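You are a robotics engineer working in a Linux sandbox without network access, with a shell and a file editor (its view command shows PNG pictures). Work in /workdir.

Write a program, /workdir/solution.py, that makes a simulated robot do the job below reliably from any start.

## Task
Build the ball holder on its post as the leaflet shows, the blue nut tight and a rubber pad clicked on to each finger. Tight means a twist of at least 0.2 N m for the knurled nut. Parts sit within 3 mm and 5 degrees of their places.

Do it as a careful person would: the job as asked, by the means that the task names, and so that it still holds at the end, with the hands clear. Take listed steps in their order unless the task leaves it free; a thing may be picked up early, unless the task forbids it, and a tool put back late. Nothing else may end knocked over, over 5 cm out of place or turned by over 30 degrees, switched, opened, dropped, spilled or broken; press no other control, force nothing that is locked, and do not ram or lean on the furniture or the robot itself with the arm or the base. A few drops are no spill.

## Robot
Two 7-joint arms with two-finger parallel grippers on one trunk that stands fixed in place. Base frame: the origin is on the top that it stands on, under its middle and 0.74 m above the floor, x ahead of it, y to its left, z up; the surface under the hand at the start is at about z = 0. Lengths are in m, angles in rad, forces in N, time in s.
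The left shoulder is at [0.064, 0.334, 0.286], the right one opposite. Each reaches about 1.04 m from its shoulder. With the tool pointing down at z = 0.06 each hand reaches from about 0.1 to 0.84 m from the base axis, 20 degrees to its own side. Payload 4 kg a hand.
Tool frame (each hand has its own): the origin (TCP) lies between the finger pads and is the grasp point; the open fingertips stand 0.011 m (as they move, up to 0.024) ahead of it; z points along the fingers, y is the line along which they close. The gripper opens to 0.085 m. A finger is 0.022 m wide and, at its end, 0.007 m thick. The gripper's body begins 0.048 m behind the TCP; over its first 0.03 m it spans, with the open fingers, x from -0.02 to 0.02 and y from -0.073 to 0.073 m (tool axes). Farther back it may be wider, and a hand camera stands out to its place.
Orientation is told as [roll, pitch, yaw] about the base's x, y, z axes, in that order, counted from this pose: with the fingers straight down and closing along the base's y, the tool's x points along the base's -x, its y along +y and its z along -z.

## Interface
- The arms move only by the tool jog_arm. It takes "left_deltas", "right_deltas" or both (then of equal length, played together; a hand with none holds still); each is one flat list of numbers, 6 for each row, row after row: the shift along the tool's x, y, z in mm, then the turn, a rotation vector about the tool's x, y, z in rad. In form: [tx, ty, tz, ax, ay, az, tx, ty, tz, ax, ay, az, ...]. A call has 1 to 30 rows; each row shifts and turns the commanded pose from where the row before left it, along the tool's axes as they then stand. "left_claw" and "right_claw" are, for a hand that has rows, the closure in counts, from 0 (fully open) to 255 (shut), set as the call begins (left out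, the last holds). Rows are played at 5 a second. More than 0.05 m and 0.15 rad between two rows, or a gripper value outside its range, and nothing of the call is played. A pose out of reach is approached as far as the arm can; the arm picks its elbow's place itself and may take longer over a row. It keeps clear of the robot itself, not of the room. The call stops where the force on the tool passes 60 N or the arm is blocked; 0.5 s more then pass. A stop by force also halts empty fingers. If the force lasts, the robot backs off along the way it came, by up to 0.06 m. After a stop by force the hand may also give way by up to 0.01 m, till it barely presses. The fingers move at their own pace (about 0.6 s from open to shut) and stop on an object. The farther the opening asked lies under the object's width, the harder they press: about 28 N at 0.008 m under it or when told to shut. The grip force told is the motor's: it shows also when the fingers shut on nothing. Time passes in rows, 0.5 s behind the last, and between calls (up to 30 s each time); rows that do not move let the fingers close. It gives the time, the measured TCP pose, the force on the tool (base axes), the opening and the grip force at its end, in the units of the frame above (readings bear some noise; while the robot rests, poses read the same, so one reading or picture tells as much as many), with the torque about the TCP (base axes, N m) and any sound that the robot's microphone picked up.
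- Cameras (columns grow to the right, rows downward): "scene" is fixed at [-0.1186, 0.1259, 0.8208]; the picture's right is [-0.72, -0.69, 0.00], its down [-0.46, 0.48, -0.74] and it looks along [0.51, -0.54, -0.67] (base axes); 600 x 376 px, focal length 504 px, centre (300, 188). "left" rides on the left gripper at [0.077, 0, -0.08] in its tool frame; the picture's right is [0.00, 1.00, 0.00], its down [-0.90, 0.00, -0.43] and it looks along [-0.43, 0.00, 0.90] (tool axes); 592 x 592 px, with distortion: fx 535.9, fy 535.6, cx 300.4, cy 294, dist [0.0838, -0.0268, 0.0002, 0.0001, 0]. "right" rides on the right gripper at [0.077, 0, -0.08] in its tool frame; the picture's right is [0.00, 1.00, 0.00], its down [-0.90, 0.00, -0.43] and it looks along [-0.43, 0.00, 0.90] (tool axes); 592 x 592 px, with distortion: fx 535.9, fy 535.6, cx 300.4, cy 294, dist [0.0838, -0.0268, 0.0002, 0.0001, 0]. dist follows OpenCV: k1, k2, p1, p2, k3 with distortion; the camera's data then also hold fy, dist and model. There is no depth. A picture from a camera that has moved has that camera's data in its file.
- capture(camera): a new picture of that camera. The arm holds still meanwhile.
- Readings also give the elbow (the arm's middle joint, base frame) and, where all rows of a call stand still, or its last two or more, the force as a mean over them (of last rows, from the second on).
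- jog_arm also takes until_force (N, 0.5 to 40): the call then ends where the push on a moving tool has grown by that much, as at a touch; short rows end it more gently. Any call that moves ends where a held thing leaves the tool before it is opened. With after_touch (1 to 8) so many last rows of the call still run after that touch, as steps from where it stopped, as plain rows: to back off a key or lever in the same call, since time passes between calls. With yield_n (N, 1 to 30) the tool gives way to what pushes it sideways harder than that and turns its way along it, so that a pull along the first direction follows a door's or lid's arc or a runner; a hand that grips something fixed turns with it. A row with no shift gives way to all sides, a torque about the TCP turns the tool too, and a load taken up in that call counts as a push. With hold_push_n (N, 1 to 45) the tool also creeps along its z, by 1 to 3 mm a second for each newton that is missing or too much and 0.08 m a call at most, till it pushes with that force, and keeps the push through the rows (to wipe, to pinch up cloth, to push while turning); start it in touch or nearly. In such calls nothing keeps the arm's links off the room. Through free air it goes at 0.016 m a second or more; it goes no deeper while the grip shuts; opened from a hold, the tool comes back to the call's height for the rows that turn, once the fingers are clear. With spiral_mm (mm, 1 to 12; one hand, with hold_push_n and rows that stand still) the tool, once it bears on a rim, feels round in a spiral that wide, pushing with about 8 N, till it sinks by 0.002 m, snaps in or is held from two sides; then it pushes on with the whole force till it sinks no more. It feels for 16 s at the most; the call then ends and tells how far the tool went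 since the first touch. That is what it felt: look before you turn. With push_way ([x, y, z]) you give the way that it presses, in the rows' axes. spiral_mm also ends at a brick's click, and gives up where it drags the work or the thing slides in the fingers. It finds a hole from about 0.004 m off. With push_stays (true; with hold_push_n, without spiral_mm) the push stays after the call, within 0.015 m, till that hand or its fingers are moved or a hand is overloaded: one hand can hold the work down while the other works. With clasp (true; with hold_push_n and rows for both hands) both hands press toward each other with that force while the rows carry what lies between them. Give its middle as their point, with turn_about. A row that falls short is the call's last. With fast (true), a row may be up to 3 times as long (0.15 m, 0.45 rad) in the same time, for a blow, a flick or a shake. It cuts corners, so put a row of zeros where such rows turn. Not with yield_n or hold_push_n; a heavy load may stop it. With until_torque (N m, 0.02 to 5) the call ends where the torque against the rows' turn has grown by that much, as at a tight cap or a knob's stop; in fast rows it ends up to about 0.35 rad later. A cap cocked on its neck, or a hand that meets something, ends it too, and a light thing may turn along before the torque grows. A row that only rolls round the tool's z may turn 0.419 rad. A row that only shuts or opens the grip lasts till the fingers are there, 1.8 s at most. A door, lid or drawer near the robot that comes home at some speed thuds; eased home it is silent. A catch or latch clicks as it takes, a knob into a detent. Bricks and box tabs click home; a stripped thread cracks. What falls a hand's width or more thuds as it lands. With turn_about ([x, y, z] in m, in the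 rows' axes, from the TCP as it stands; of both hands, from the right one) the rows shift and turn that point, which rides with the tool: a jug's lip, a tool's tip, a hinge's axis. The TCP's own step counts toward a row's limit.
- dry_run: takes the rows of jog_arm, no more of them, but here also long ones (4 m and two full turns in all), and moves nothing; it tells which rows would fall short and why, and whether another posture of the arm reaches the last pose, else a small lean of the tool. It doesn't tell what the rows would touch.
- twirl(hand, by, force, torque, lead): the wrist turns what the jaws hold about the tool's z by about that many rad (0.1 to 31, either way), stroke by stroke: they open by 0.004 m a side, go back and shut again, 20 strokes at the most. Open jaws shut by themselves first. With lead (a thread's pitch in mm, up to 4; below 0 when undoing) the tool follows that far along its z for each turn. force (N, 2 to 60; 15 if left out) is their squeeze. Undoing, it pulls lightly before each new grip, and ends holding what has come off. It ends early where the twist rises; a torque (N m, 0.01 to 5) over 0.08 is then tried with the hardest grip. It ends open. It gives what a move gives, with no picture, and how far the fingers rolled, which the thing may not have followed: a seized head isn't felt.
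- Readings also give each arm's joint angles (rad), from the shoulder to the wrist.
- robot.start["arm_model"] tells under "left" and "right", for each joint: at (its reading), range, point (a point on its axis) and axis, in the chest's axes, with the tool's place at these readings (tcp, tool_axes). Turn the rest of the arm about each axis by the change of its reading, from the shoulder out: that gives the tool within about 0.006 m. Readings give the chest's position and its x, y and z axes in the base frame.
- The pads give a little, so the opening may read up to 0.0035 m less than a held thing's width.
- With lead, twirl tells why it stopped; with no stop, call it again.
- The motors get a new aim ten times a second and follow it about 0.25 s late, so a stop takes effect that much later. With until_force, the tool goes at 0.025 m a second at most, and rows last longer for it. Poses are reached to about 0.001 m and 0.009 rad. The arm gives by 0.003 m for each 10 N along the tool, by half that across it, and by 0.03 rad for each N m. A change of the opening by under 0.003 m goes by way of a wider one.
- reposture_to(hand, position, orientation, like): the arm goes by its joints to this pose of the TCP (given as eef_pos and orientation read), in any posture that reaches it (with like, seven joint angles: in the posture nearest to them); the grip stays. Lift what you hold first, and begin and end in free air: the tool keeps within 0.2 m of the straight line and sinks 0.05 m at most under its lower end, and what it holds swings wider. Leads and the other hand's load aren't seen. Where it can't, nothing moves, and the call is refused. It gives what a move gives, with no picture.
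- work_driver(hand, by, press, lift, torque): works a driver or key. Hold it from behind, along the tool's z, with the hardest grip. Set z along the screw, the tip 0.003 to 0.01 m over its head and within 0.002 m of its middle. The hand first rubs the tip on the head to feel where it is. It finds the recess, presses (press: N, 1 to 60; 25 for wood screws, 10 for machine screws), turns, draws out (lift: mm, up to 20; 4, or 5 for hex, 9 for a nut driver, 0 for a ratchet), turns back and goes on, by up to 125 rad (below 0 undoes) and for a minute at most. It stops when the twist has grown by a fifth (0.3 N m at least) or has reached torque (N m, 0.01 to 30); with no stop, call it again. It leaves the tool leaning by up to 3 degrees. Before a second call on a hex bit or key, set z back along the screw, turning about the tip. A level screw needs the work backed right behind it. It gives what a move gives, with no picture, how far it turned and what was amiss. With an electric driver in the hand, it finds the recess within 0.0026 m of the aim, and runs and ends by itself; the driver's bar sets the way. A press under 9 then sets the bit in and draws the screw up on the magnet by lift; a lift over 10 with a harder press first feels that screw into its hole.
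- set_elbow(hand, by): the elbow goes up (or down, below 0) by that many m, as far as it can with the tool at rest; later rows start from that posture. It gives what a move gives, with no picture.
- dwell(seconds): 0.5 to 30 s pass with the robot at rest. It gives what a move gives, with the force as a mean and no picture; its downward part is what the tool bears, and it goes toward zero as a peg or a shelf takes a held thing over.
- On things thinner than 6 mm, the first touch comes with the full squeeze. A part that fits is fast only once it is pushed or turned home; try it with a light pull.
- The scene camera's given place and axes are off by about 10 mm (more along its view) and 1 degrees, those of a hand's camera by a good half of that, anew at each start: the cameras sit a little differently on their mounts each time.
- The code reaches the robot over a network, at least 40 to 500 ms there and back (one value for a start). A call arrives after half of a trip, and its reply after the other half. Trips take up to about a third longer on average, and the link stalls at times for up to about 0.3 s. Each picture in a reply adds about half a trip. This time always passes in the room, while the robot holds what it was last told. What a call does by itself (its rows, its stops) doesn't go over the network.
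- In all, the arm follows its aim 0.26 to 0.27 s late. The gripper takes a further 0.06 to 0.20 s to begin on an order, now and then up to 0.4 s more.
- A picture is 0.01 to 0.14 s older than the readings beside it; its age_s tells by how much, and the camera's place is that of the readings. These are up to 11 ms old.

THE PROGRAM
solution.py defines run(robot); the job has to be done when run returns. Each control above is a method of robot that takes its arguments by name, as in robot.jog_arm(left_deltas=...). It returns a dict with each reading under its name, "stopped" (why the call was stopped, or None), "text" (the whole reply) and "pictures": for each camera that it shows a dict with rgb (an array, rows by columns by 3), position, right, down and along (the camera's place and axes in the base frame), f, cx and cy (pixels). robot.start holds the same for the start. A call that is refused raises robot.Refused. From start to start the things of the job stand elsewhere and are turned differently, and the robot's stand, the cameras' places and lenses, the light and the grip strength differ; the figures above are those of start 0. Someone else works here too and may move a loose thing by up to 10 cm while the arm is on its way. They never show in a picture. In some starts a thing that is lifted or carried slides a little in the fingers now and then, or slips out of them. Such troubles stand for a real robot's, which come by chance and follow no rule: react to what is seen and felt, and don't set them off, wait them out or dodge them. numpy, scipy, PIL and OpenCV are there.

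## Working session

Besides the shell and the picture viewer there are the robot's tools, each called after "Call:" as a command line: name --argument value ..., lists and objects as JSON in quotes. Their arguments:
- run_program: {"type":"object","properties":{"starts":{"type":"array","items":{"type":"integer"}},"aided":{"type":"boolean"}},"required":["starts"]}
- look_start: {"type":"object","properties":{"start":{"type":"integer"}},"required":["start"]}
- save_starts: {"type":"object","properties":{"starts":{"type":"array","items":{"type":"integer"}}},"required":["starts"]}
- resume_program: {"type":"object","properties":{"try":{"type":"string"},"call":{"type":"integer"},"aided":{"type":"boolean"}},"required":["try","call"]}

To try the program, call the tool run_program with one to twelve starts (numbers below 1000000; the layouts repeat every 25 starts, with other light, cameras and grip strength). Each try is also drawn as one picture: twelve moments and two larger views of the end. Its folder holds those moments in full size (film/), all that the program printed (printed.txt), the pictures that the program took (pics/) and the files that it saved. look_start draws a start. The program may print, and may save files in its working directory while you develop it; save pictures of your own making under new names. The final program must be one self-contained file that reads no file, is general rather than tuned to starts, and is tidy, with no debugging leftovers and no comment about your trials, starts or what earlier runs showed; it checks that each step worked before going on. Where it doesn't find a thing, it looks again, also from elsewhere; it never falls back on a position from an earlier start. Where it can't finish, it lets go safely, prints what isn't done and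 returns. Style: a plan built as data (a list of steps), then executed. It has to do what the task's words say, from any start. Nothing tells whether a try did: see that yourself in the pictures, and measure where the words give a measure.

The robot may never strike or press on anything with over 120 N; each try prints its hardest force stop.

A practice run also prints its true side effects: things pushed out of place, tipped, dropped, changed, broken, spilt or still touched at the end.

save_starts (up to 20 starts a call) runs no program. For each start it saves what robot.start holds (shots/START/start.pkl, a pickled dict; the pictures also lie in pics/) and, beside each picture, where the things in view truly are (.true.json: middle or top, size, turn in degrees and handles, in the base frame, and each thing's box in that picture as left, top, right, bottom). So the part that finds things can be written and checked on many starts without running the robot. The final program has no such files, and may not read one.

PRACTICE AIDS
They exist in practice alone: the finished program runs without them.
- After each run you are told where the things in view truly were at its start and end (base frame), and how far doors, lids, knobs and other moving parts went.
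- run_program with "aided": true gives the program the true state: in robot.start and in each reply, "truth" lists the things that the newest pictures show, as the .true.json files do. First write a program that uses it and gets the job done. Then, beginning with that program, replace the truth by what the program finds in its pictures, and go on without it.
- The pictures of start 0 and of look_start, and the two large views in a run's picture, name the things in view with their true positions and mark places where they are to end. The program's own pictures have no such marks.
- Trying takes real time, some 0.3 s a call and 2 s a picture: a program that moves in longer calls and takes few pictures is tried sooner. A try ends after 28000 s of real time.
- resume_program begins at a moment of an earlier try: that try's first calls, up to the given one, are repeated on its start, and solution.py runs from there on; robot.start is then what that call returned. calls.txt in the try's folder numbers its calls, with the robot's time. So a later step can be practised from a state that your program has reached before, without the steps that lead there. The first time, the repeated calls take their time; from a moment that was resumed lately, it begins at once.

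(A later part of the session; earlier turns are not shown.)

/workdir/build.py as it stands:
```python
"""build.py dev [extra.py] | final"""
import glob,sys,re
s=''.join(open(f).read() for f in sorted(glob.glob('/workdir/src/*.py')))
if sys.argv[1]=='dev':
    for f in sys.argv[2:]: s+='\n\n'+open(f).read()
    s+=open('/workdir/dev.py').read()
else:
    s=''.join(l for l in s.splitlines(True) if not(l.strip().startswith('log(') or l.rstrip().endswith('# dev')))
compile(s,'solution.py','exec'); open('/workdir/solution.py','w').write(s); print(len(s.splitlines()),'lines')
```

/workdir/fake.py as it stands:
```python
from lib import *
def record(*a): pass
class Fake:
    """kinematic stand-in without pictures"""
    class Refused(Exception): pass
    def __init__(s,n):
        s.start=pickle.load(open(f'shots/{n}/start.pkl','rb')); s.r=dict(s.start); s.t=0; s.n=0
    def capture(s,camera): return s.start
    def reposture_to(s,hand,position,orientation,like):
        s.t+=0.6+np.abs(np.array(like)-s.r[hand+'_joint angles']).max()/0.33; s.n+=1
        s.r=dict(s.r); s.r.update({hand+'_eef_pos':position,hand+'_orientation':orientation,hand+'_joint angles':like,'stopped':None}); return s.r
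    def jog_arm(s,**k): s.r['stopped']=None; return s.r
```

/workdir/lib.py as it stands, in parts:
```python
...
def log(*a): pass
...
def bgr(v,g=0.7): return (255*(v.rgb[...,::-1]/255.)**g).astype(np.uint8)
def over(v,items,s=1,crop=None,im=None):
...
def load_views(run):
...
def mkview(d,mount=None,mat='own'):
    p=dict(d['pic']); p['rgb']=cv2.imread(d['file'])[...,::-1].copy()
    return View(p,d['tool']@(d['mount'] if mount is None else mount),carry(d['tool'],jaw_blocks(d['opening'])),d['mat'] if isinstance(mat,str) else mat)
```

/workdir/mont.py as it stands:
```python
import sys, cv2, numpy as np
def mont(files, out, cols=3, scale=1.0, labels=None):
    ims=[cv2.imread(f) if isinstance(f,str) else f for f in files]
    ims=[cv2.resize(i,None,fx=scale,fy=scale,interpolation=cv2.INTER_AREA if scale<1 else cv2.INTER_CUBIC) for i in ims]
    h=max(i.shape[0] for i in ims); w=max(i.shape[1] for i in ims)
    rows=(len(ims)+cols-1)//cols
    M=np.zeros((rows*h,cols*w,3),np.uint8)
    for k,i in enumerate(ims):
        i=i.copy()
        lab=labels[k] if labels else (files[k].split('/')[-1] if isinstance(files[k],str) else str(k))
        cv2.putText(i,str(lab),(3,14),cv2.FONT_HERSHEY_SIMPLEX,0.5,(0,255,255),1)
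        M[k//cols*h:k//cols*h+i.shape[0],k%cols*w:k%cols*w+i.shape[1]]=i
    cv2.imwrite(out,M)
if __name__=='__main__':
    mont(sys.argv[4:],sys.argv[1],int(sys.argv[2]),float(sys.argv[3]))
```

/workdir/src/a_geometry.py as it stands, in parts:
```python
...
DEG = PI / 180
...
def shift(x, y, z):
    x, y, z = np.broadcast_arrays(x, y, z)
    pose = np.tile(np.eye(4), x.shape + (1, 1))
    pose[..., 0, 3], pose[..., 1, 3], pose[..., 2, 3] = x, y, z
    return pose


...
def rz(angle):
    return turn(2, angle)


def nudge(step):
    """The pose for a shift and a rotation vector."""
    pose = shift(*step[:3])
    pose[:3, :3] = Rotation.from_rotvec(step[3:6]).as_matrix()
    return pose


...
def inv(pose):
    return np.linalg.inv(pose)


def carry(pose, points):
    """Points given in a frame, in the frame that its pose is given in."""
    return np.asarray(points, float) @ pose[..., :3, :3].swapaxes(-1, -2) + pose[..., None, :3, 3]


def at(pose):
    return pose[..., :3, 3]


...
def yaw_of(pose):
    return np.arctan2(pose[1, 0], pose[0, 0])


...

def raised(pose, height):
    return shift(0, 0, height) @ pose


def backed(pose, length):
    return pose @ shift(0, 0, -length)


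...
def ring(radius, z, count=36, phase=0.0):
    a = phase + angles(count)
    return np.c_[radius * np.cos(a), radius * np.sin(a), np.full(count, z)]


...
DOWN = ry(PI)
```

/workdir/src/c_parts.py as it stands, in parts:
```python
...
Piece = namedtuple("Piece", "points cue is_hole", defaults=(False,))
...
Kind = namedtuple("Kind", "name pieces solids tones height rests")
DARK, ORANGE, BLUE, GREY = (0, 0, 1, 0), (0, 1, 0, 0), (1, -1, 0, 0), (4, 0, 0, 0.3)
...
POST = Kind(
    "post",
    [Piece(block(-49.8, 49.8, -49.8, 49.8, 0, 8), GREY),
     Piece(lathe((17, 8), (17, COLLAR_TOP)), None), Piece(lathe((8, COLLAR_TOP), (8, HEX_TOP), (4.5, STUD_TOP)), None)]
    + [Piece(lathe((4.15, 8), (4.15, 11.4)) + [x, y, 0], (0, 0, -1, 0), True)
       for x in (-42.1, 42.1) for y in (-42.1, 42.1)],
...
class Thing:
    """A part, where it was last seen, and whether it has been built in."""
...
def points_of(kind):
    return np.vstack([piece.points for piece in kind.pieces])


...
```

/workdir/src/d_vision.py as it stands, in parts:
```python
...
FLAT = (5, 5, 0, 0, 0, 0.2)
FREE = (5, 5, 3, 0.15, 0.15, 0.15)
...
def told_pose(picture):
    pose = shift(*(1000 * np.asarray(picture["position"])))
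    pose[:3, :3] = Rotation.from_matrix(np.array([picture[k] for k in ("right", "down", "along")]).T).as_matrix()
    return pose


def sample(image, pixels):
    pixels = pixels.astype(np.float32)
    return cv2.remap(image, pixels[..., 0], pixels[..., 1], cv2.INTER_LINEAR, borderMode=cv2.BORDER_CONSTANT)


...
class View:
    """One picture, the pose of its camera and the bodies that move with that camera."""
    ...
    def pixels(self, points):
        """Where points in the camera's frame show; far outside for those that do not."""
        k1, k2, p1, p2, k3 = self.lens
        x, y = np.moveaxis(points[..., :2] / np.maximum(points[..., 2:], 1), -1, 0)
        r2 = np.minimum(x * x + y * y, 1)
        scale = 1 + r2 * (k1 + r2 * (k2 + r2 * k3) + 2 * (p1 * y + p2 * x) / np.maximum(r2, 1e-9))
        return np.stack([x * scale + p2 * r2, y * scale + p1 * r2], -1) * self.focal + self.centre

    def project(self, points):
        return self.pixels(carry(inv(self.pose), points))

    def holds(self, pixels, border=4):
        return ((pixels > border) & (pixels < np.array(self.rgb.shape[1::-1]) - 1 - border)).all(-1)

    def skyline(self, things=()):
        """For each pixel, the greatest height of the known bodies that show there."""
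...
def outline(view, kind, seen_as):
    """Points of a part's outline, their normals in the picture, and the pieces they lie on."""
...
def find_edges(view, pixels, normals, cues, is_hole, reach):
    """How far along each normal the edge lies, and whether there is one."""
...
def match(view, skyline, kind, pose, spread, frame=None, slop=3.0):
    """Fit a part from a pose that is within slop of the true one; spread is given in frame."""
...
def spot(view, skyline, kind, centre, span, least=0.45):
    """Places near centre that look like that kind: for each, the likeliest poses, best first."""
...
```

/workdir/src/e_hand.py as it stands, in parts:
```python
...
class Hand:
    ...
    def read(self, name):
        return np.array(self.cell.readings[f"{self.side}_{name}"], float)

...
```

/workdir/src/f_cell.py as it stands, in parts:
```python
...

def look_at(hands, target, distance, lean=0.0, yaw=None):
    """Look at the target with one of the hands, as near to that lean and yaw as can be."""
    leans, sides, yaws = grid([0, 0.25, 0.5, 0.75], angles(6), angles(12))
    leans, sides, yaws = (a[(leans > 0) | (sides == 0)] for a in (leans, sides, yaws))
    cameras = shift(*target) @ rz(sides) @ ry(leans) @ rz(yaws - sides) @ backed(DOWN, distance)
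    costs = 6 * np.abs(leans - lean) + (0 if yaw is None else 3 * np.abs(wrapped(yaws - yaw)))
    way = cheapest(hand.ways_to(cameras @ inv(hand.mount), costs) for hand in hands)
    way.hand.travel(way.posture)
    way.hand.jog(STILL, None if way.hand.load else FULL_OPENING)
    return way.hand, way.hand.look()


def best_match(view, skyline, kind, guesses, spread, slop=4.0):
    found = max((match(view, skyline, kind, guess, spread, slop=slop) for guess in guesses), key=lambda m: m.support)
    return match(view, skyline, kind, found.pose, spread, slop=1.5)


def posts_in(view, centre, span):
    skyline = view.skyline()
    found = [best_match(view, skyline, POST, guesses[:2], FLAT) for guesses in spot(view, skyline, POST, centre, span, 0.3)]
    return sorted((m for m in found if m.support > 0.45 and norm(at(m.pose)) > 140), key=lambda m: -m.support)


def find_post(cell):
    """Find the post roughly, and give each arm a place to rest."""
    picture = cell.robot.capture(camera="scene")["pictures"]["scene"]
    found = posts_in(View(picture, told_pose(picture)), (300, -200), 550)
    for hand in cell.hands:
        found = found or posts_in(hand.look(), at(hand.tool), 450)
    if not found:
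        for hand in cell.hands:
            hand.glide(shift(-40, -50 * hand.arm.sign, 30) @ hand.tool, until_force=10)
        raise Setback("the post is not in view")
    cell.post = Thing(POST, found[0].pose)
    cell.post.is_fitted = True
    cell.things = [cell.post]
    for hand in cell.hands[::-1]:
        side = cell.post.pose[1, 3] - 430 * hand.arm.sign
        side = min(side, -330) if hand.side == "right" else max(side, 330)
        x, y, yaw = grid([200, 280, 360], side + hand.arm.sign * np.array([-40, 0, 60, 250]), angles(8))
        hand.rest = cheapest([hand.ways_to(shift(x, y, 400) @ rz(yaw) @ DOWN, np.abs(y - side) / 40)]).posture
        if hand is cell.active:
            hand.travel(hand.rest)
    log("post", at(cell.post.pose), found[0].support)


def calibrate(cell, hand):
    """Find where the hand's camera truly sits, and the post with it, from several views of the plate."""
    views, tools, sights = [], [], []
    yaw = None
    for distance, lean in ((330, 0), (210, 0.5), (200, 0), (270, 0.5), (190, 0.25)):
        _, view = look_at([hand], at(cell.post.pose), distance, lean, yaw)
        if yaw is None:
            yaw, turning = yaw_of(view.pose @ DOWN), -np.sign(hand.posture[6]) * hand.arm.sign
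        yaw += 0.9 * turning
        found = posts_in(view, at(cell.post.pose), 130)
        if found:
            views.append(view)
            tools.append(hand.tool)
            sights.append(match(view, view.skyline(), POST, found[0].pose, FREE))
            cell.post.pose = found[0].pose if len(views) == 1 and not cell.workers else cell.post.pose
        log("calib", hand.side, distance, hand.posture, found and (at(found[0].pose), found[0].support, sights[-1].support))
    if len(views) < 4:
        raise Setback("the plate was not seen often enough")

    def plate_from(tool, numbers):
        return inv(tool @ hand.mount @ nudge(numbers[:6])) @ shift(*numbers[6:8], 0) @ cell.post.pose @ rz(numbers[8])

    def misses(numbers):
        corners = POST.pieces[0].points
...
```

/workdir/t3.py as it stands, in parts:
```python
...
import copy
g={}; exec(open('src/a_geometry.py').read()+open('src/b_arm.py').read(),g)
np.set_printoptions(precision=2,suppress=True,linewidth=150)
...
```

View /workdir/view/a.png

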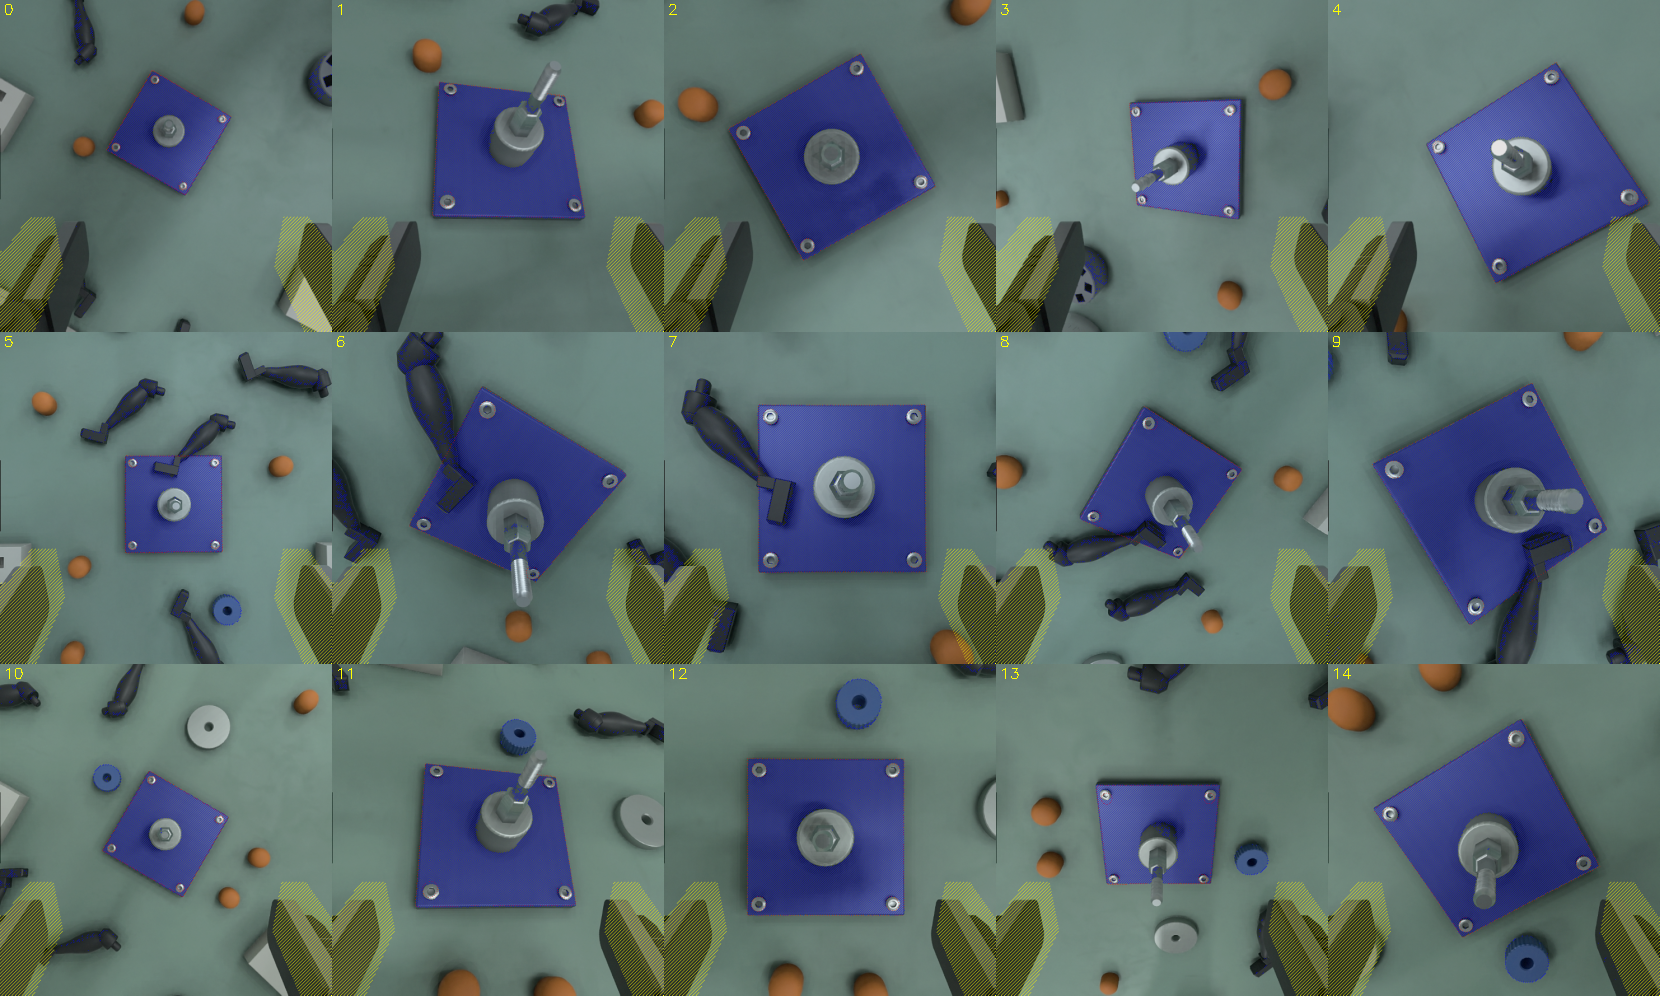

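```bash
cd /workdir && python - <<'E'
p='src/f_cell.py'; s=open(p).read()
s=s.replace("def look_at(hands, target, distance, lean=0.0, yaw=None):","def look_at(hands, target, distance, lean=0.0, yaw=None, aside=0.0):")
s=s.replace("@ backed(DOWN, distance)\n","@ DOWN @ shift(aside, abs(aside) / 2, -distance)\n")
s=s.replace("""    for distance, lean in ((330, 0), (210, 0.5), (200, 0), (270, 0.5), (190, 0.25)):
        _, view = look_at([hand], at(cell.post.pose), distance, lean, yaw)""","""    for distance, lean, aside in ((330, 0, 0), (310, 0, 85), (190, 0.25, 0), (310, 0, -85), (220, 0.5, 0), (180, 0, 0)):
        _, view = look_at([hand], at(cell.post.pose), distance, lean, yaw, aside)""")
s=s.replace("yaw += 0.9 * turning","yaw += 0.7 * turning")
s=s.replace("""    found = [best_match(view, skyline, POST, guesses[:2], FLAT) for guesses in spot(view, skyline, POST, centre, span, 0.3)]
""","""    found = [best_match(view, skyline, POST, guesses[:2], (5, 5, 10, 0.02, 0.02, 0.2))
             for guesses in spot(view, skyline, POST, centre, span, 0.3)]
""")
s=s.replace("""    cell.post = Thing(POST, found[0].pose)
""","""    cell.post = Thing(POST, levelled(found[0].pose, 0))
""")
s=s.replace("""            sights.append(match(view, view.skyline(), POST, found[0].pose, FREE))
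            cell.post.pose = found[0].pose if len(views) == 1 and not cell.workers else cell.post.pose
""","""            sights.append(found[0])
            if len(views) == 1 and not cell.workers:
                cell.post.pose = levelled(found[0].pose, 0)
""").replace("found[0].support, sights[-1].support))","found[0].support))")
open(p,'w').write(s)
p='src/a_geometry.py'; s=open(p).read()
s=s.replace('''def raised(''','''def levelled(pose, z):
    return shift(*at(pose)[:2], z) @ rz(yaw_of(pose))


def raised(''')
open(p,'w').write(s)
E
cat > t2.py <<'E'
from lib import *
for s in range(25):
    d=pickle.load(open(f'shots/{s}/start.pkl','rb')); p=d['pictures']['scene']
    v=View(p,told_pose(p)); ms=posts_in(v,(300,-200),550)
    print(s,[(at(m.pose).round().tolist(),round(float(m.support),2)) for m in ms[:2]],end='; ')
print()
ims=[]; HX=Kind('h',[Piece(ring(7.5,57,6),DARK,True),Piece(ring(4,90),DARK,True),Piece(ring(16,33),DARK,True)],[],0,0,0)
for r in (0,2,3,5,7,16,20,21):
    d=load_views(f'007_start{r}')[2]; v=mkview(d); m=posts_in(v,at(d['things'][0][1]),130)[0]
    ims.append(over(v,[(HX,m.pose)],300,4))
mont(ims,'view/a.png',4)
E
python t2.py; python build.py dev
```

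```text
0 [([338.0, -454.0, 1.0], 0.9)]; 1 [([317.0, 28.0, 9.0], 0.74)]; 2 [([323.0, 21.0, -10.0], 0.8)]; 3 [([331.0, 28.0, -13.0], 0.7)]; 4 [([323.0, -2.0, 4.0], 0.72)]; 5 [([311.0, 12.0, -4.0], 0.76)]; 6 [([282.0, -141.0, -1.0], 0.87)]; 7 [([260.0, -127.0, -1.0], 0.85)]; 8 [([297.0, -472.0, -12.0], 0.91)]; 9 [([315.0, -474.0, 1.0], 0.85)]; 10 [([309.0, -506.0, -3.0], 0.85), ([309.0, -462.0, -2.0], 0.47)]; 11 [([331.0, 7.0, -18.0], 0.69)]; 12 [([321.0, 30.0, 2.0], 0.75)]; 13 [([317.0, 8.0, 5.0], 0.85)]; 14 [([321.0, -452.0, -5.0], 0.86)]; 15 [([320.0, 4.0, -3.0], 0.8)]; 16 [([212.0, -118.0, 4.0], 0.86)]; 17 [([322.0, 14.0, -14.0], 0.74)]; 18 [([283.0, -123.0, -2.0], 0.85)]; 19 [([298.0, -515.0, 9.0], 0.73)]; 20 [([306.0, 24.0, -11.0], 0.69)]; 21 [([221.0, 26.0, -6.0], 0.88)]; 22 [([301.0, 30.0, 14.0], 0.81)]; 23 [([338.0, 13.0, -8.0], 0.76)]; 24 [([316.0, -480.0, 6.0], 0.87)]; 
1017 lines
```

View /workdir/view/a.png

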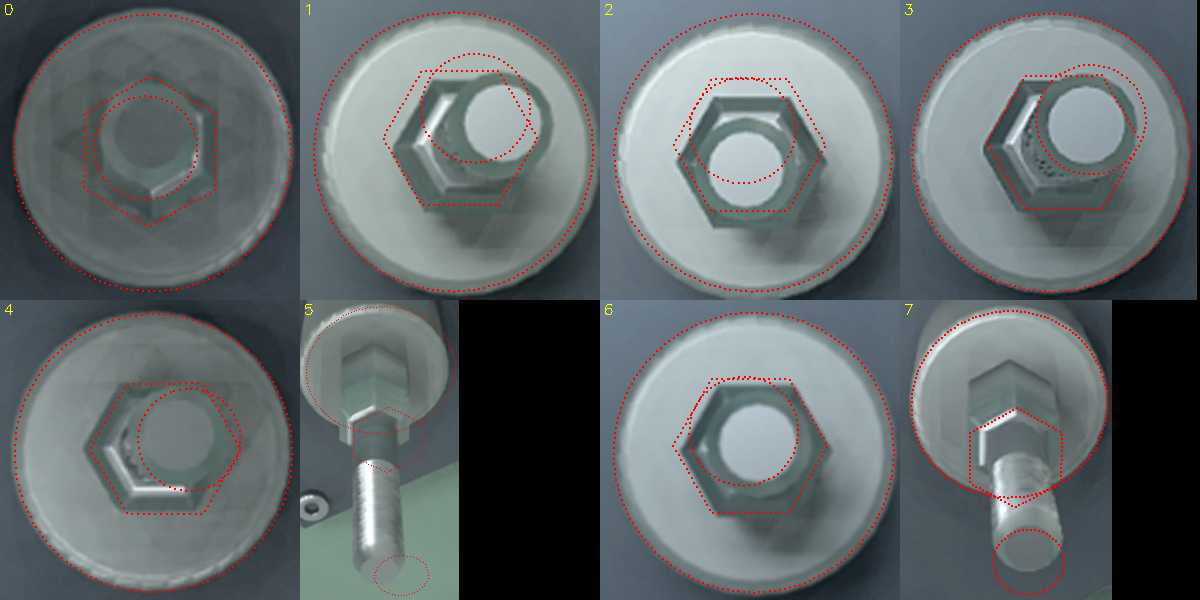

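Call:
run_program --starts '[0,5,7,8,20,21]' --aided true

```text
start 0: the program ran to its end; ended at 67 s after 40 calls; force stops 0; side effects: none; picture: runs/008_start0/film.png
truly, at the start (base frame, m): holder hub middle [0.174, -0.354, 0.013], turned 81.0 degrees; holder finger middle [0.511, -0.325, 0.01], turned 99.0 degrees; holder finger middle [0.356, -0.177, 0.03], turned 29.0 degrees; holder finger middle [0.491, -0.493, 0.01], turned -99.0 degrees; holder finger middle [0.061, -0.636, 0.009], turned 33.0 degrees; holder finger middle [0.259, -0.62, 0.009], turned 75.0 degrees; holder finger middle [0.555, -0.765, 0.009], turned 156.0 degrees; clamp disc middle [0.124, -0.787, 0.004], turned 130.0 degrees; knurled nut middle [0.282, -0.821, 0.008], turned 20.0 degrees; rubber pad middle [0.248, -0.228, 0.009], turned 142.0 degrees; rubber pad middle [0.374, -0.553, 0.009], turned -4.0 degrees; rubber pad middle [0.19, -0.522, 0.009], turned 69.0 degrees; rubber pad middle [0.163, -0.689, 0.009], turned 16.0 degrees; rubber pad middle [0.5, -0.667, 0.009], turned -157.0 degrees; rubber pad middle [0.352, -0.834, 0.009], turned 12.0 degrees; air coupling middle [0.37, 0.02, 0.024], turned -90.0 degrees
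truly, at the end (base frame, m): holder hub middle [0.174, -0.354, 0.013], turned 81.0 degrees; holder finger middle [0.511, -0.325, 0.01], turned 99.0 degrees; holder finger middle [0.356, -0.177, 0.03], turned 29.0 degrees; holder finger middle [0.491, -0.493, 0.01], turned -99.0 degrees; holder finger middle [0.061, -0.636, 0.009], turned 33.0 degrees; holder finger middle [0.259, -0.62, 0.009], turned 75.0 degrees; holder finger middle [0.555, -0.765, 0.009], turned 156.0 degrees; clamp disc middle [0.124, -0.787, 0.004], turned 130.0 degrees; knurled nut middle [0.282, -0.821, 0.008], turned 20.0 degrees; rubber pad middle [0.248, -0.228, 0.009], turned 142.0 degrees; rubber pad middle [0.374, -0.553, 0.009], turned -4.0 degrees; rubber pad middle [0.163, -0.689, 0.009], turned 16.0 degrees; rubber pad middle [0.5, -0.667, 0.009], turned -157.0 degrees; rubber pad middle [0.352, -0.834, 0.009], turned 12.0 degrees; finger stand middle [0.39, -0.695, 0.011], turned -90.0 degrees; relief valve middle [0.37, 0.12, 0.027], turned -90.0 degrees
t 66.4 cpu 3 calls 40

start 5: the program ran to its end; ended at 99 s after 65 calls; force stops 0; side effects: none; picture: runs/008_start5/film.png
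truly, at the start (base frame, m): holder hub middle [0.083, 0.098, 0.013], turned -97.0 degrees; holder finger middle [0.451, 0.044, 0.009], turned 64.0 degrees; holder finger middle [0.254, 0.041, 0.012], turned 168.0 degrees; holder finger middle [0.185, 0.133, 0.01], turned 113.0 degrees; holder finger middle [0.341, -0.345, 0.009], turned 139.0 degrees; holder finger middle [0.22, -0.031, 0.009], turned 165.0 degrees; holder finger middle [0.516, -0.337, 0.009], turned -157.0 degrees; clamp disc middle [0.113, -0.032, 0.004], turned -64.0 degrees; knurled nut middle [0.421, 0.073, 0.008], turned 73.0 degrees; rubber pad middle [0.252, 0.226, 0.009], turned 23.0 degrees; rubber pad middle [0.277, 0.13, 0.009], turned -156.0 degrees; rubber pad middle [0.466, -0.082, 0.009], turned 68.0 degrees; rubber pad middle [0.379, -0.076, 0.009], turned -78.0 degrees; rubber pad middle [0.212, -0.111, 0.009], turned 29.0 degrees; finger stand middle [0.39, -0.195, 0.011], turned -90.0 degrees; finger stand middle [0.39, 0.235, 0.011], turned -90.0 degrees
truly, at the end (base frame, m): holder hub middle [0.083, 0.098, 0.013], turned -97.0 degrees; holder finger middle [0.451, 0.044, 0.009], turned 64.0 degrees; holder finger middle [0.254, 0.041, 0.012], turned 168.0 degrees; holder finger middle [0.185, 0.133, 0.01], turned 113.0 degrees; holder finger middle [0.341, -0.345, 0.009], turned 139.0 degrees; holder finger middle [0.22, -0.031, 0.009], turned 165.0 degrees; holder finger middle [0.516, -0.337, 0.009], turned -157.0 degrees; clamp disc middle [0.113, -0.032, 0.004], turned -64.0 degrees; rubber pad middle [0.466, -0.082, 0.009], turned 68.0 degrees; rubber pad middle [0.379, -0.076, 0.009], turned -78.0 degrees; rubber pad middle [0.212, -0.111, 0.009], turned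 29.0 degrees; finger stand middle [0.39, -0.195, 0.011], turned -90.0 degrees; leaflet middle [0.655, 0.01, 0.133], turned -89.0 degrees
t 98.9 cpu 6 calls 65

start 7: the program ran to its end; ended at 94 s after 62 calls; force stops 0; side effects: none; picture: runs/008_start7/film.png
truly, at the start (base frame, m): holder hub middle [0.427, -0.026, 0.013], turned 42.0 degrees; holder finger middle [0.248, 0.119, 0.009], turned 60.0 degrees; holder finger middle [0.131, 0.088, 0.01], turned -106.0 degrees; holder finger middle [0.041, 0.207, 0.01], turned 17.0 degrees; holder finger middle [0.412, -0.204, 0.009], turned -104.0 degrees; holder finger middle [0.172, -0.161, 0.009], turned -35.0 degrees; clamp disc middle [0.437, -0.362, 0.004], turned 151.0 degrees; knurled nut middle [0.075, -0.171, 0.008], turned 172.0 degrees; rubber pad middle [0.283, -0.047, 0.009], turned 22.0 degrees; rubber pad middle [0.346, 0.215, 0.009], turned -160.0 degrees; rubber pad middle [0.146, -0.075, 0.009], turned -74.0 degrees; rubber pad middle [0.057, -0.218, 0.009], turned 19.0 degrees; rubber pad middle [0.326, -0.209, 0.009], turned -177.0 degrees; leaflet middle [0.604, -0.133, 0.133], turned -89.0 degrees; parts bin middle [0.59, 0.195, 0.063], turned -88.0 degrees; finger stand middle [0.324, 0.084, 0.011], turned -91.0 degrees
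truly, at the end (base frame, m): holder hub middle [0.427, -0.026, 0.013], turned 42.0 degrees; holder finger middle [0.248, 0.119, 0.009], turned 60.0 degrees; holder finger middle [0.131, 0.088, 0.01], turned -106.0 degrees; holder finger middle [0.041, 0.207, 0.01], turned 17.0 degrees; holder finger middle [0.26, -0.489, 0.009], turned 66.0 degrees; holder finger middle [0.412, -0.204, 0.009], turned -104.0 degrees; holder finger middle [0.172, -0.161, 0.009], turned -35.0 degrees; clamp disc middle [0.437, -0.362, 0.004], turned 151.0 degrees; knurled nut middle [0.075, -0.171, 0.008], turned 172.0 degrees; rubber pad middle [0.283, -0.047, 0.009], turned 22.0 degrees; rubber pad middle [0.346, 0.215, 0.009], turned -160.0 degrees; rubber pad middle [0.146, -0.075, 0.009], turned -74.0 degrees; rubber pad middle [0.057, -0.218, 0.009], turned 19.0 degrees; rubber pad middle [0.326, -0.209, 0.009], turned -177.0 degrees; rubber pad middle [0.215, -0.316, 0.009], turned -178.0 degrees; finger stand middle [0.34, -0.345, 0.011], turned -90.0 degrees
t 93.9 cpu 5 calls 62

start 8: the program ran to its end; ended at 52 s after 39 calls; force stops 0; side effects: none; picture: runs/008_start8/film.png
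truly, at the start (base frame, m): holder hub middle [0.411, -0.506, 0.013], turned 150.0 degrees; holder finger middle [0.437, -0.122, 0.01], turned -153.0 degrees; holder finger middle [0.157, -0.49, 0.01], turned -120.0 degrees; holder finger middle [0.265, -0.266, 0.01], turned -115.0 degrees; holder finger middle [0.37, -0.754, 0.01], turned 23.0 degrees; holder finger middle [0.48, -0.514, 0.009], turned 99.0 degrees; holder finger middle [0.491, -0.636, 0.009], turned -69.0 degrees; clamp disc middle [0.091, -0.653, 0.004], turned -46.0 degrees; knurled nut middle [0.188, -0.379, 0.008], turned -64.0 degrees; rubber pad middle [0.318, -0.352, 0.009], turned 111.0 degrees; rubber pad middle [0.497, -0.283, 0.009], turned 170.0 degrees; rubber pad middle [0.475, -0.426, 0.009], turned 118.0 degrees; rubber pad middle [0.179, -0.738, 0.009], turned 78.0 degrees; rubber pad middle [0.204, -0.575, 0.009], turned 66.0 degrees; rubber pad middle [0.446, -0.712, 0.009], turned 96.0 degrees; finger stand middle [0.353, -0.67, 0.011], turned -72.0 degrees
truly, at the end (base frame, m): holder hub middle [0.411, -0.506, 0.013], turned 150.0 degrees; holder finger middle [0.437, -0.122, 0.01], turned -153.0 degrees; holder finger middle [0.157, -0.49, 0.01], turned -120.0 degrees; holder finger middle [0.265, -0.266, 0.01], turned -115.0 degrees; holder finger middle [0.37, -0.754, 0.01], turned 23.0 degrees; holder finger middle [0.48, -0.514, 0.009], turned 99.0 degrees; holder finger middle [0.491, -0.636, 0.009], turned -69.0 degrees; knurled nut middle [0.188, -0.379, 0.008], turned -64.0 degrees; rubber pad middle [0.318, -0.352, 0.009], turned 111.0 degrees; rubber pad middle [0.497, -0.283, 0.009], turned 170.0 degrees; rubber pad middle [0.475, -0.426, 0.009],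 turned 118.0 degrees; rubber pad middle [0.204, -0.575, 0.009], turned 66.0 degrees; rubber pad middle [0.446, -0.712, 0.009], turned 96.0 degrees; finger stand middle [0.353, -0.67, 0.011], turned -72.0 degrees; relief valve middle [0.37, 0.12, 0.027], turned -90.0 degrees; leaflet middle [0.649, 0.34, 0.133], turned -90.0 degrees
t 52.1 cpu 3 calls 39

start 20: the program ran to its end; ended at 107 s after 65 calls; force stops 0; side effects: none; picture: runs/008_start20/film.png
truly, at the start (base frame, m): holder hub middle [0.447, 0.034, 0.013], turned -23.0 degrees; holder finger middle [0.262, 0.294, 0.009], turned 81.0 degrees; holder finger middle [0.454, -0.095, 0.01], turned 0.0 degrees; holder finger middle [0.134, 0.124, 0.01], turned -79.0 degrees; holder finger middle [0.25, -0.242, 0.009], turned 90.0 degrees; holder finger middle [0.251, 0.039, 0.01], turned -63.0 degrees; holder finger middle [0.232, -0.322, 0.012], turned -134.0 degrees; clamp disc middle [0.078, -0.236, 0.004], turned 96.0 degrees; knurled nut middle [0.239, 0.154, 0.008], turned -48.0 degrees; rubber pad middle [0.364, 0.102, 0.009], turned 14.0 degrees; rubber pad middle [0.451, 0.351, 0.009], turned 80.0 degrees; rubber pad middle [0.213, -0.076, 0.009], turned -131.0 degrees; rubber pad middle [0.408, -0.329, 0.009], turned 99.0 degrees; rubber pad middle [0.333, -0.081, 0.009], turned 147.0 degrees; finger stand middle [0.39, 0.235, 0.011], turned -90.0 degrees; finger stand middle [0.39, -0.195, 0.011], turned -90.0 degrees
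truly, at the end (base frame, m): holder hub middle [0.447, 0.034, 0.013], turned -23.0 degrees; holder finger middle [0.262, 0.294, 0.009], turned 81.0 degrees; holder finger middle [0.454, -0.095, 0.01], turned 0.0 degrees; holder finger middle [0.134, 0.124, 0.01], turned -79.0 degrees; holder finger middle [0.25, -0.242, 0.009], turned 90.0 degrees; holder finger middle [0.251, 0.039, 0.01], turned -63.0 degrees; holder finger middle [0.232, -0.322, 0.012], turned -134.0 degrees; clamp disc middle [0.078, -0.236, 0.004], turned 96.0 degrees; knurled nut middle [0.239, 0.154, 0.008], turned -48.0 degrees; rubber pad middle [0.451, 0.351, 0.009], turned 80.0 degrees; rubber pad middle [0.213, -0.076, 0.009], turned -131.0 degrees; rubber pad middle [0.408, -0.329, 0.009], turned 99.0 degrees; rubber pad middle [0.333, -0.081, 0.009], turned 147.0 degrees; finger stand middle [0.39, -0.195, 0.011], turned -90.0 degrees; leaflet middle [0.627, -0.041, 0.133], turned -84.0 degrees
t 106.4 cpu 6 calls 65

start 21: the program ran to its end; ended at 124 s after 63 calls; force stops 0; side effects: none; picture: runs/008_start21/film.png
truly, at the start (base frame, m): holder hub middle [0.397, 0.194, 0.013], turned -146.0 degrees; holder finger middle [0.412, 0.102, 0.009], turned 175.0 degrees; holder finger middle [0.149, 0.142, 0.01], turned 163.0 degrees; holder finger middle [0.3, 0.063, 0.01], turned -79.0 degrees; holder finger middle [0.114, -0.076, 0.009], turned -111.0 degrees; holder finger middle [0.373, -0.193, 0.01], turned 109.0 degrees; holder finger middle [0.206, -0.107, 0.009], turned 51.0 degrees; clamp disc middle [0.023, 0.145, 0.004], turned 111.0 degrees; knurled nut middle [0.214, -0.291, 0.008], turned -100.0 degrees; rubber pad middle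 [0.091, 0.011, 0.009], turned -156.0 degrees; rubber pad middle [0.372, 0.006, 0.009], turned 35.0 degrees; rubber pad middle [0.14, -0.23, 0.009], turned -61.0 degrees; rubber pad middle [0.385, -0.238, 0.009], turned -43.0 degrees; rubber pad middle [0.375, -0.057, 0.009], turned 166.0 degrees; leaflet middle [0.554, -0.007, 0.133], turned -91.0 degrees; parts bin middle [0.54, 0.345, 0.063], turned -88.0 degrees
truly, at the end (base frame, m): holder hub middle [0.397, 0.194, 0.013], turned -146.0 degrees; holder finger middle [0.412, 0.102, 0.009], turned 175.0 degrees; holder finger middle [0.149, 0.142, 0.01], turned 163.0 degrees; holder finger middle [0.3, 0.063, 0.01], turned -79.0 degrees; holder finger middle [0.114, -0.076, 0.009], turned -111.0 degrees; holder finger middle [0.373, -0.193, 0.01], turned 109.0 degrees; holder finger middle [0.206, -0.107, 0.009], turned 51.0 degrees; clamp disc middle [0.023, 0.145, 0.004], turned 111.0 degrees; knurled nut middle [0.214, -0.291, 0.008], turned -100.0 degrees; rubber pad middle [0.091, 0.011, 0.009], turned -156.0 degrees; rubber pad middle [0.372, 0.006, 0.009], turned 35.0 degrees; rubber pad middle [0.14, -0.23, 0.009], turned -61.0 degrees; rubber pad middle [0.385, -0.238, 0.009], turned -43.0 degrees; rubber pad middle [0.375, -0.057, 0.009], turned 166.0 degrees; finger stand middle [0.307, -0.219, 0.011], turned -88.0 degrees; leaflet middle [0.554, -0.007, 0.133], turned -91.0 degrees
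t 123.5 cpu 5 calls 63
```

```bash
cd /workdir
grep -h "calibrated\|\] post .* -\?[0-9]\.[0-9][0-9]$" runs/008_start*/log.txt | cut -c1-150
```

```text
[2 4] post [ 337.78 -453.05    0.  ] 0.91
[21 36] calibrated right [ -9.54  -1.98  -6.44 -12.61  -4.35  -7.02   8.03  -8.02   3.31] [-0.08  0.33  0.25] 0.76
[21 36] post [ 315.02 -480.23    0.  ] 0.12
[2 3] post [304.39  25.17   0.  ] 0.73
[23 35] calibrated right [  0.64   1.88   7.1    3.14  -3.2   11.11   0.25  -0.09 -14.75] [ 0.08  0.53 -0.17] 0.69
[23 35] post [315.01  19.24   0.  ] -0.44
[44 74] calibrated left [ 1.61 -4.99 -9.39  1.82  8.06 15.55  0.23  0.4   7.04] [ 0.21 -0.    0.59] 0.76
[44 74] post [315.25  19.65   0.  ] -0.04
[2 4] post [220.97  25.64   0.  ] 0.84
[21 38] calibrated right [ -4.42   8.54  -8.81  -7.13  -0.76 -10.44   7.07  -9.76  14.92] [-0.06 -0.28 -0.28] 0.74
[21 38] post [214.94  19.67   0.  ] 0.25
[43 89] calibrated left [ 0.61 -0.51 -2.05  6.09 -6.1  12.25  0.06  0.08 -6.77] [-0.23 -0.15  0.28] 0.75
[43 89] post [215.    19.75   0.  ] -0.14
[2 3] post [310.74  12.45   0.  ] 0.76
[23 32] calibrated right [-2.03 -0.08 11.22  4.65 10.75  2.65 -1.63  1.48 -4.88] [-0.22 -0.16 -0.05] 0.77
[23 32] post [315.17  19.64   0.  ] -0.09
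[45 73] calibrated left [-4.16  0.64 -2.47  2.81 -2.22 -2.09 -0.09  0.22  0.55] [-0.22 -0.07  0.21] 0.72
[45 73] post [315.08  19.85   0.  ] -0.06
[2 3] post [ 260.12 -127.34    0.  ] 0.85
[21 29] calibrated right [ -6.44  -3.44 -11.07   0.8   -1.2    4.25   7.3   -3.54 -10.66] [0.03 0.43 0.37] 0.87
[21 29] post [ 265.05 -130.06    0.  ] -0.10
[42 67] calibrated left [-1.76  1.38 -5.56  5.91  3.22 -0.56  0.18 -0.31  1.69] [-0.11  0.12  0.18] 0.79
[42 67] post [ 265.24 -130.37    0.  ] 0.00
[2 3] post [ 296.81 -472.13    0.  ] 0.91
[21 30] calibrated right [ 3.75 -0.76 -0.51 -7.79  5.45  7.91 -1.18  5.28 -7.55] [-0.14  0.05  0.06] 0.80
[21 30] post [ 314.98 -480.13    0.  ] 0.01
```

```bash
cd /workdir && cat >> lib.py <<'E'
def resid(v,kind,pose,sk=None,reach=2.5):
    sa=inv(v.pose)@pose; p,n,k=outline(v,kind,sa); q=v.pixels(carry(sa,p))
    sk=v.skyline() if sk is None else sk
    sh=v.holds(q,6)&(sample(sk,q[None])[0]<carry(pose,p)[:,2]+1.5); p,n,k,q=p[sh],n[sh],k[sh],q[sh]
    if not len(p): return p,q,n,k,np.zeros(0),np.zeros(0,bool)
    o,f=find_edges(v,q,n,np.array([kind.pieces[i].cue for i in k]),np.array([kind.pieces[i].is_hole for i in k]),reach)
    return p,q,n,k,o,f
def show(v,kind,pose,size=500,pad=12,sk=None,g=0.6):
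    p,q,n,k,o,f=resid(v,kind,pose,sk)
    Q=v.project(carry(pose,points_of(kind))); a=np.clip(Q.min(0)-pad,0,560).astype(int); e=np.clip(Q.max(0)+pad,30,592).astype(int)
    im=bgr(v,g)[a[1]:e[1],a[0]:e[0]]; s=size/max(im.shape[:2]); im=cv2.resize(im,None,fx=s,fy=s,interpolation=cv2.INTER_CUBIC)
    P=lambda x: tuple(int(round(c)) for c in (x-a+0.5)*s-0.5)
    for qi,ni,oi,fi in zip(q,n,o,f):
        if fi: cv2.line(im,P(qi),P(qi+ni*oi*4),(0,255,0) if abs(oi)<1.2 else (0,0,255),1)
        else: cv2.circle(im,P(qi),1,(255,0,255),-1)
    return im
E
cat > t2.py <<'E'
from lib import *
D=load_views('008_start20'); m=[d for d in D if d['side']=='right']; mount=[d['mount'] for d in D[12:] if d['side']=='right']
mount=mount[0] if mount else m[0]['mount']@nudge(np.array([0.64,1.88,7.1,3.14e-3,-3.2e-3,11.11e-3]))
ims=[]
for d in m[:6]:
    v=mkview(d,mount); ims.append(show(v,POST,shift(315.01,19.24,0)@rz(-0.44*DEG),540))
mont(ims,'view/a.png',3)
E
python t2.py
```

```text
(no output)
```

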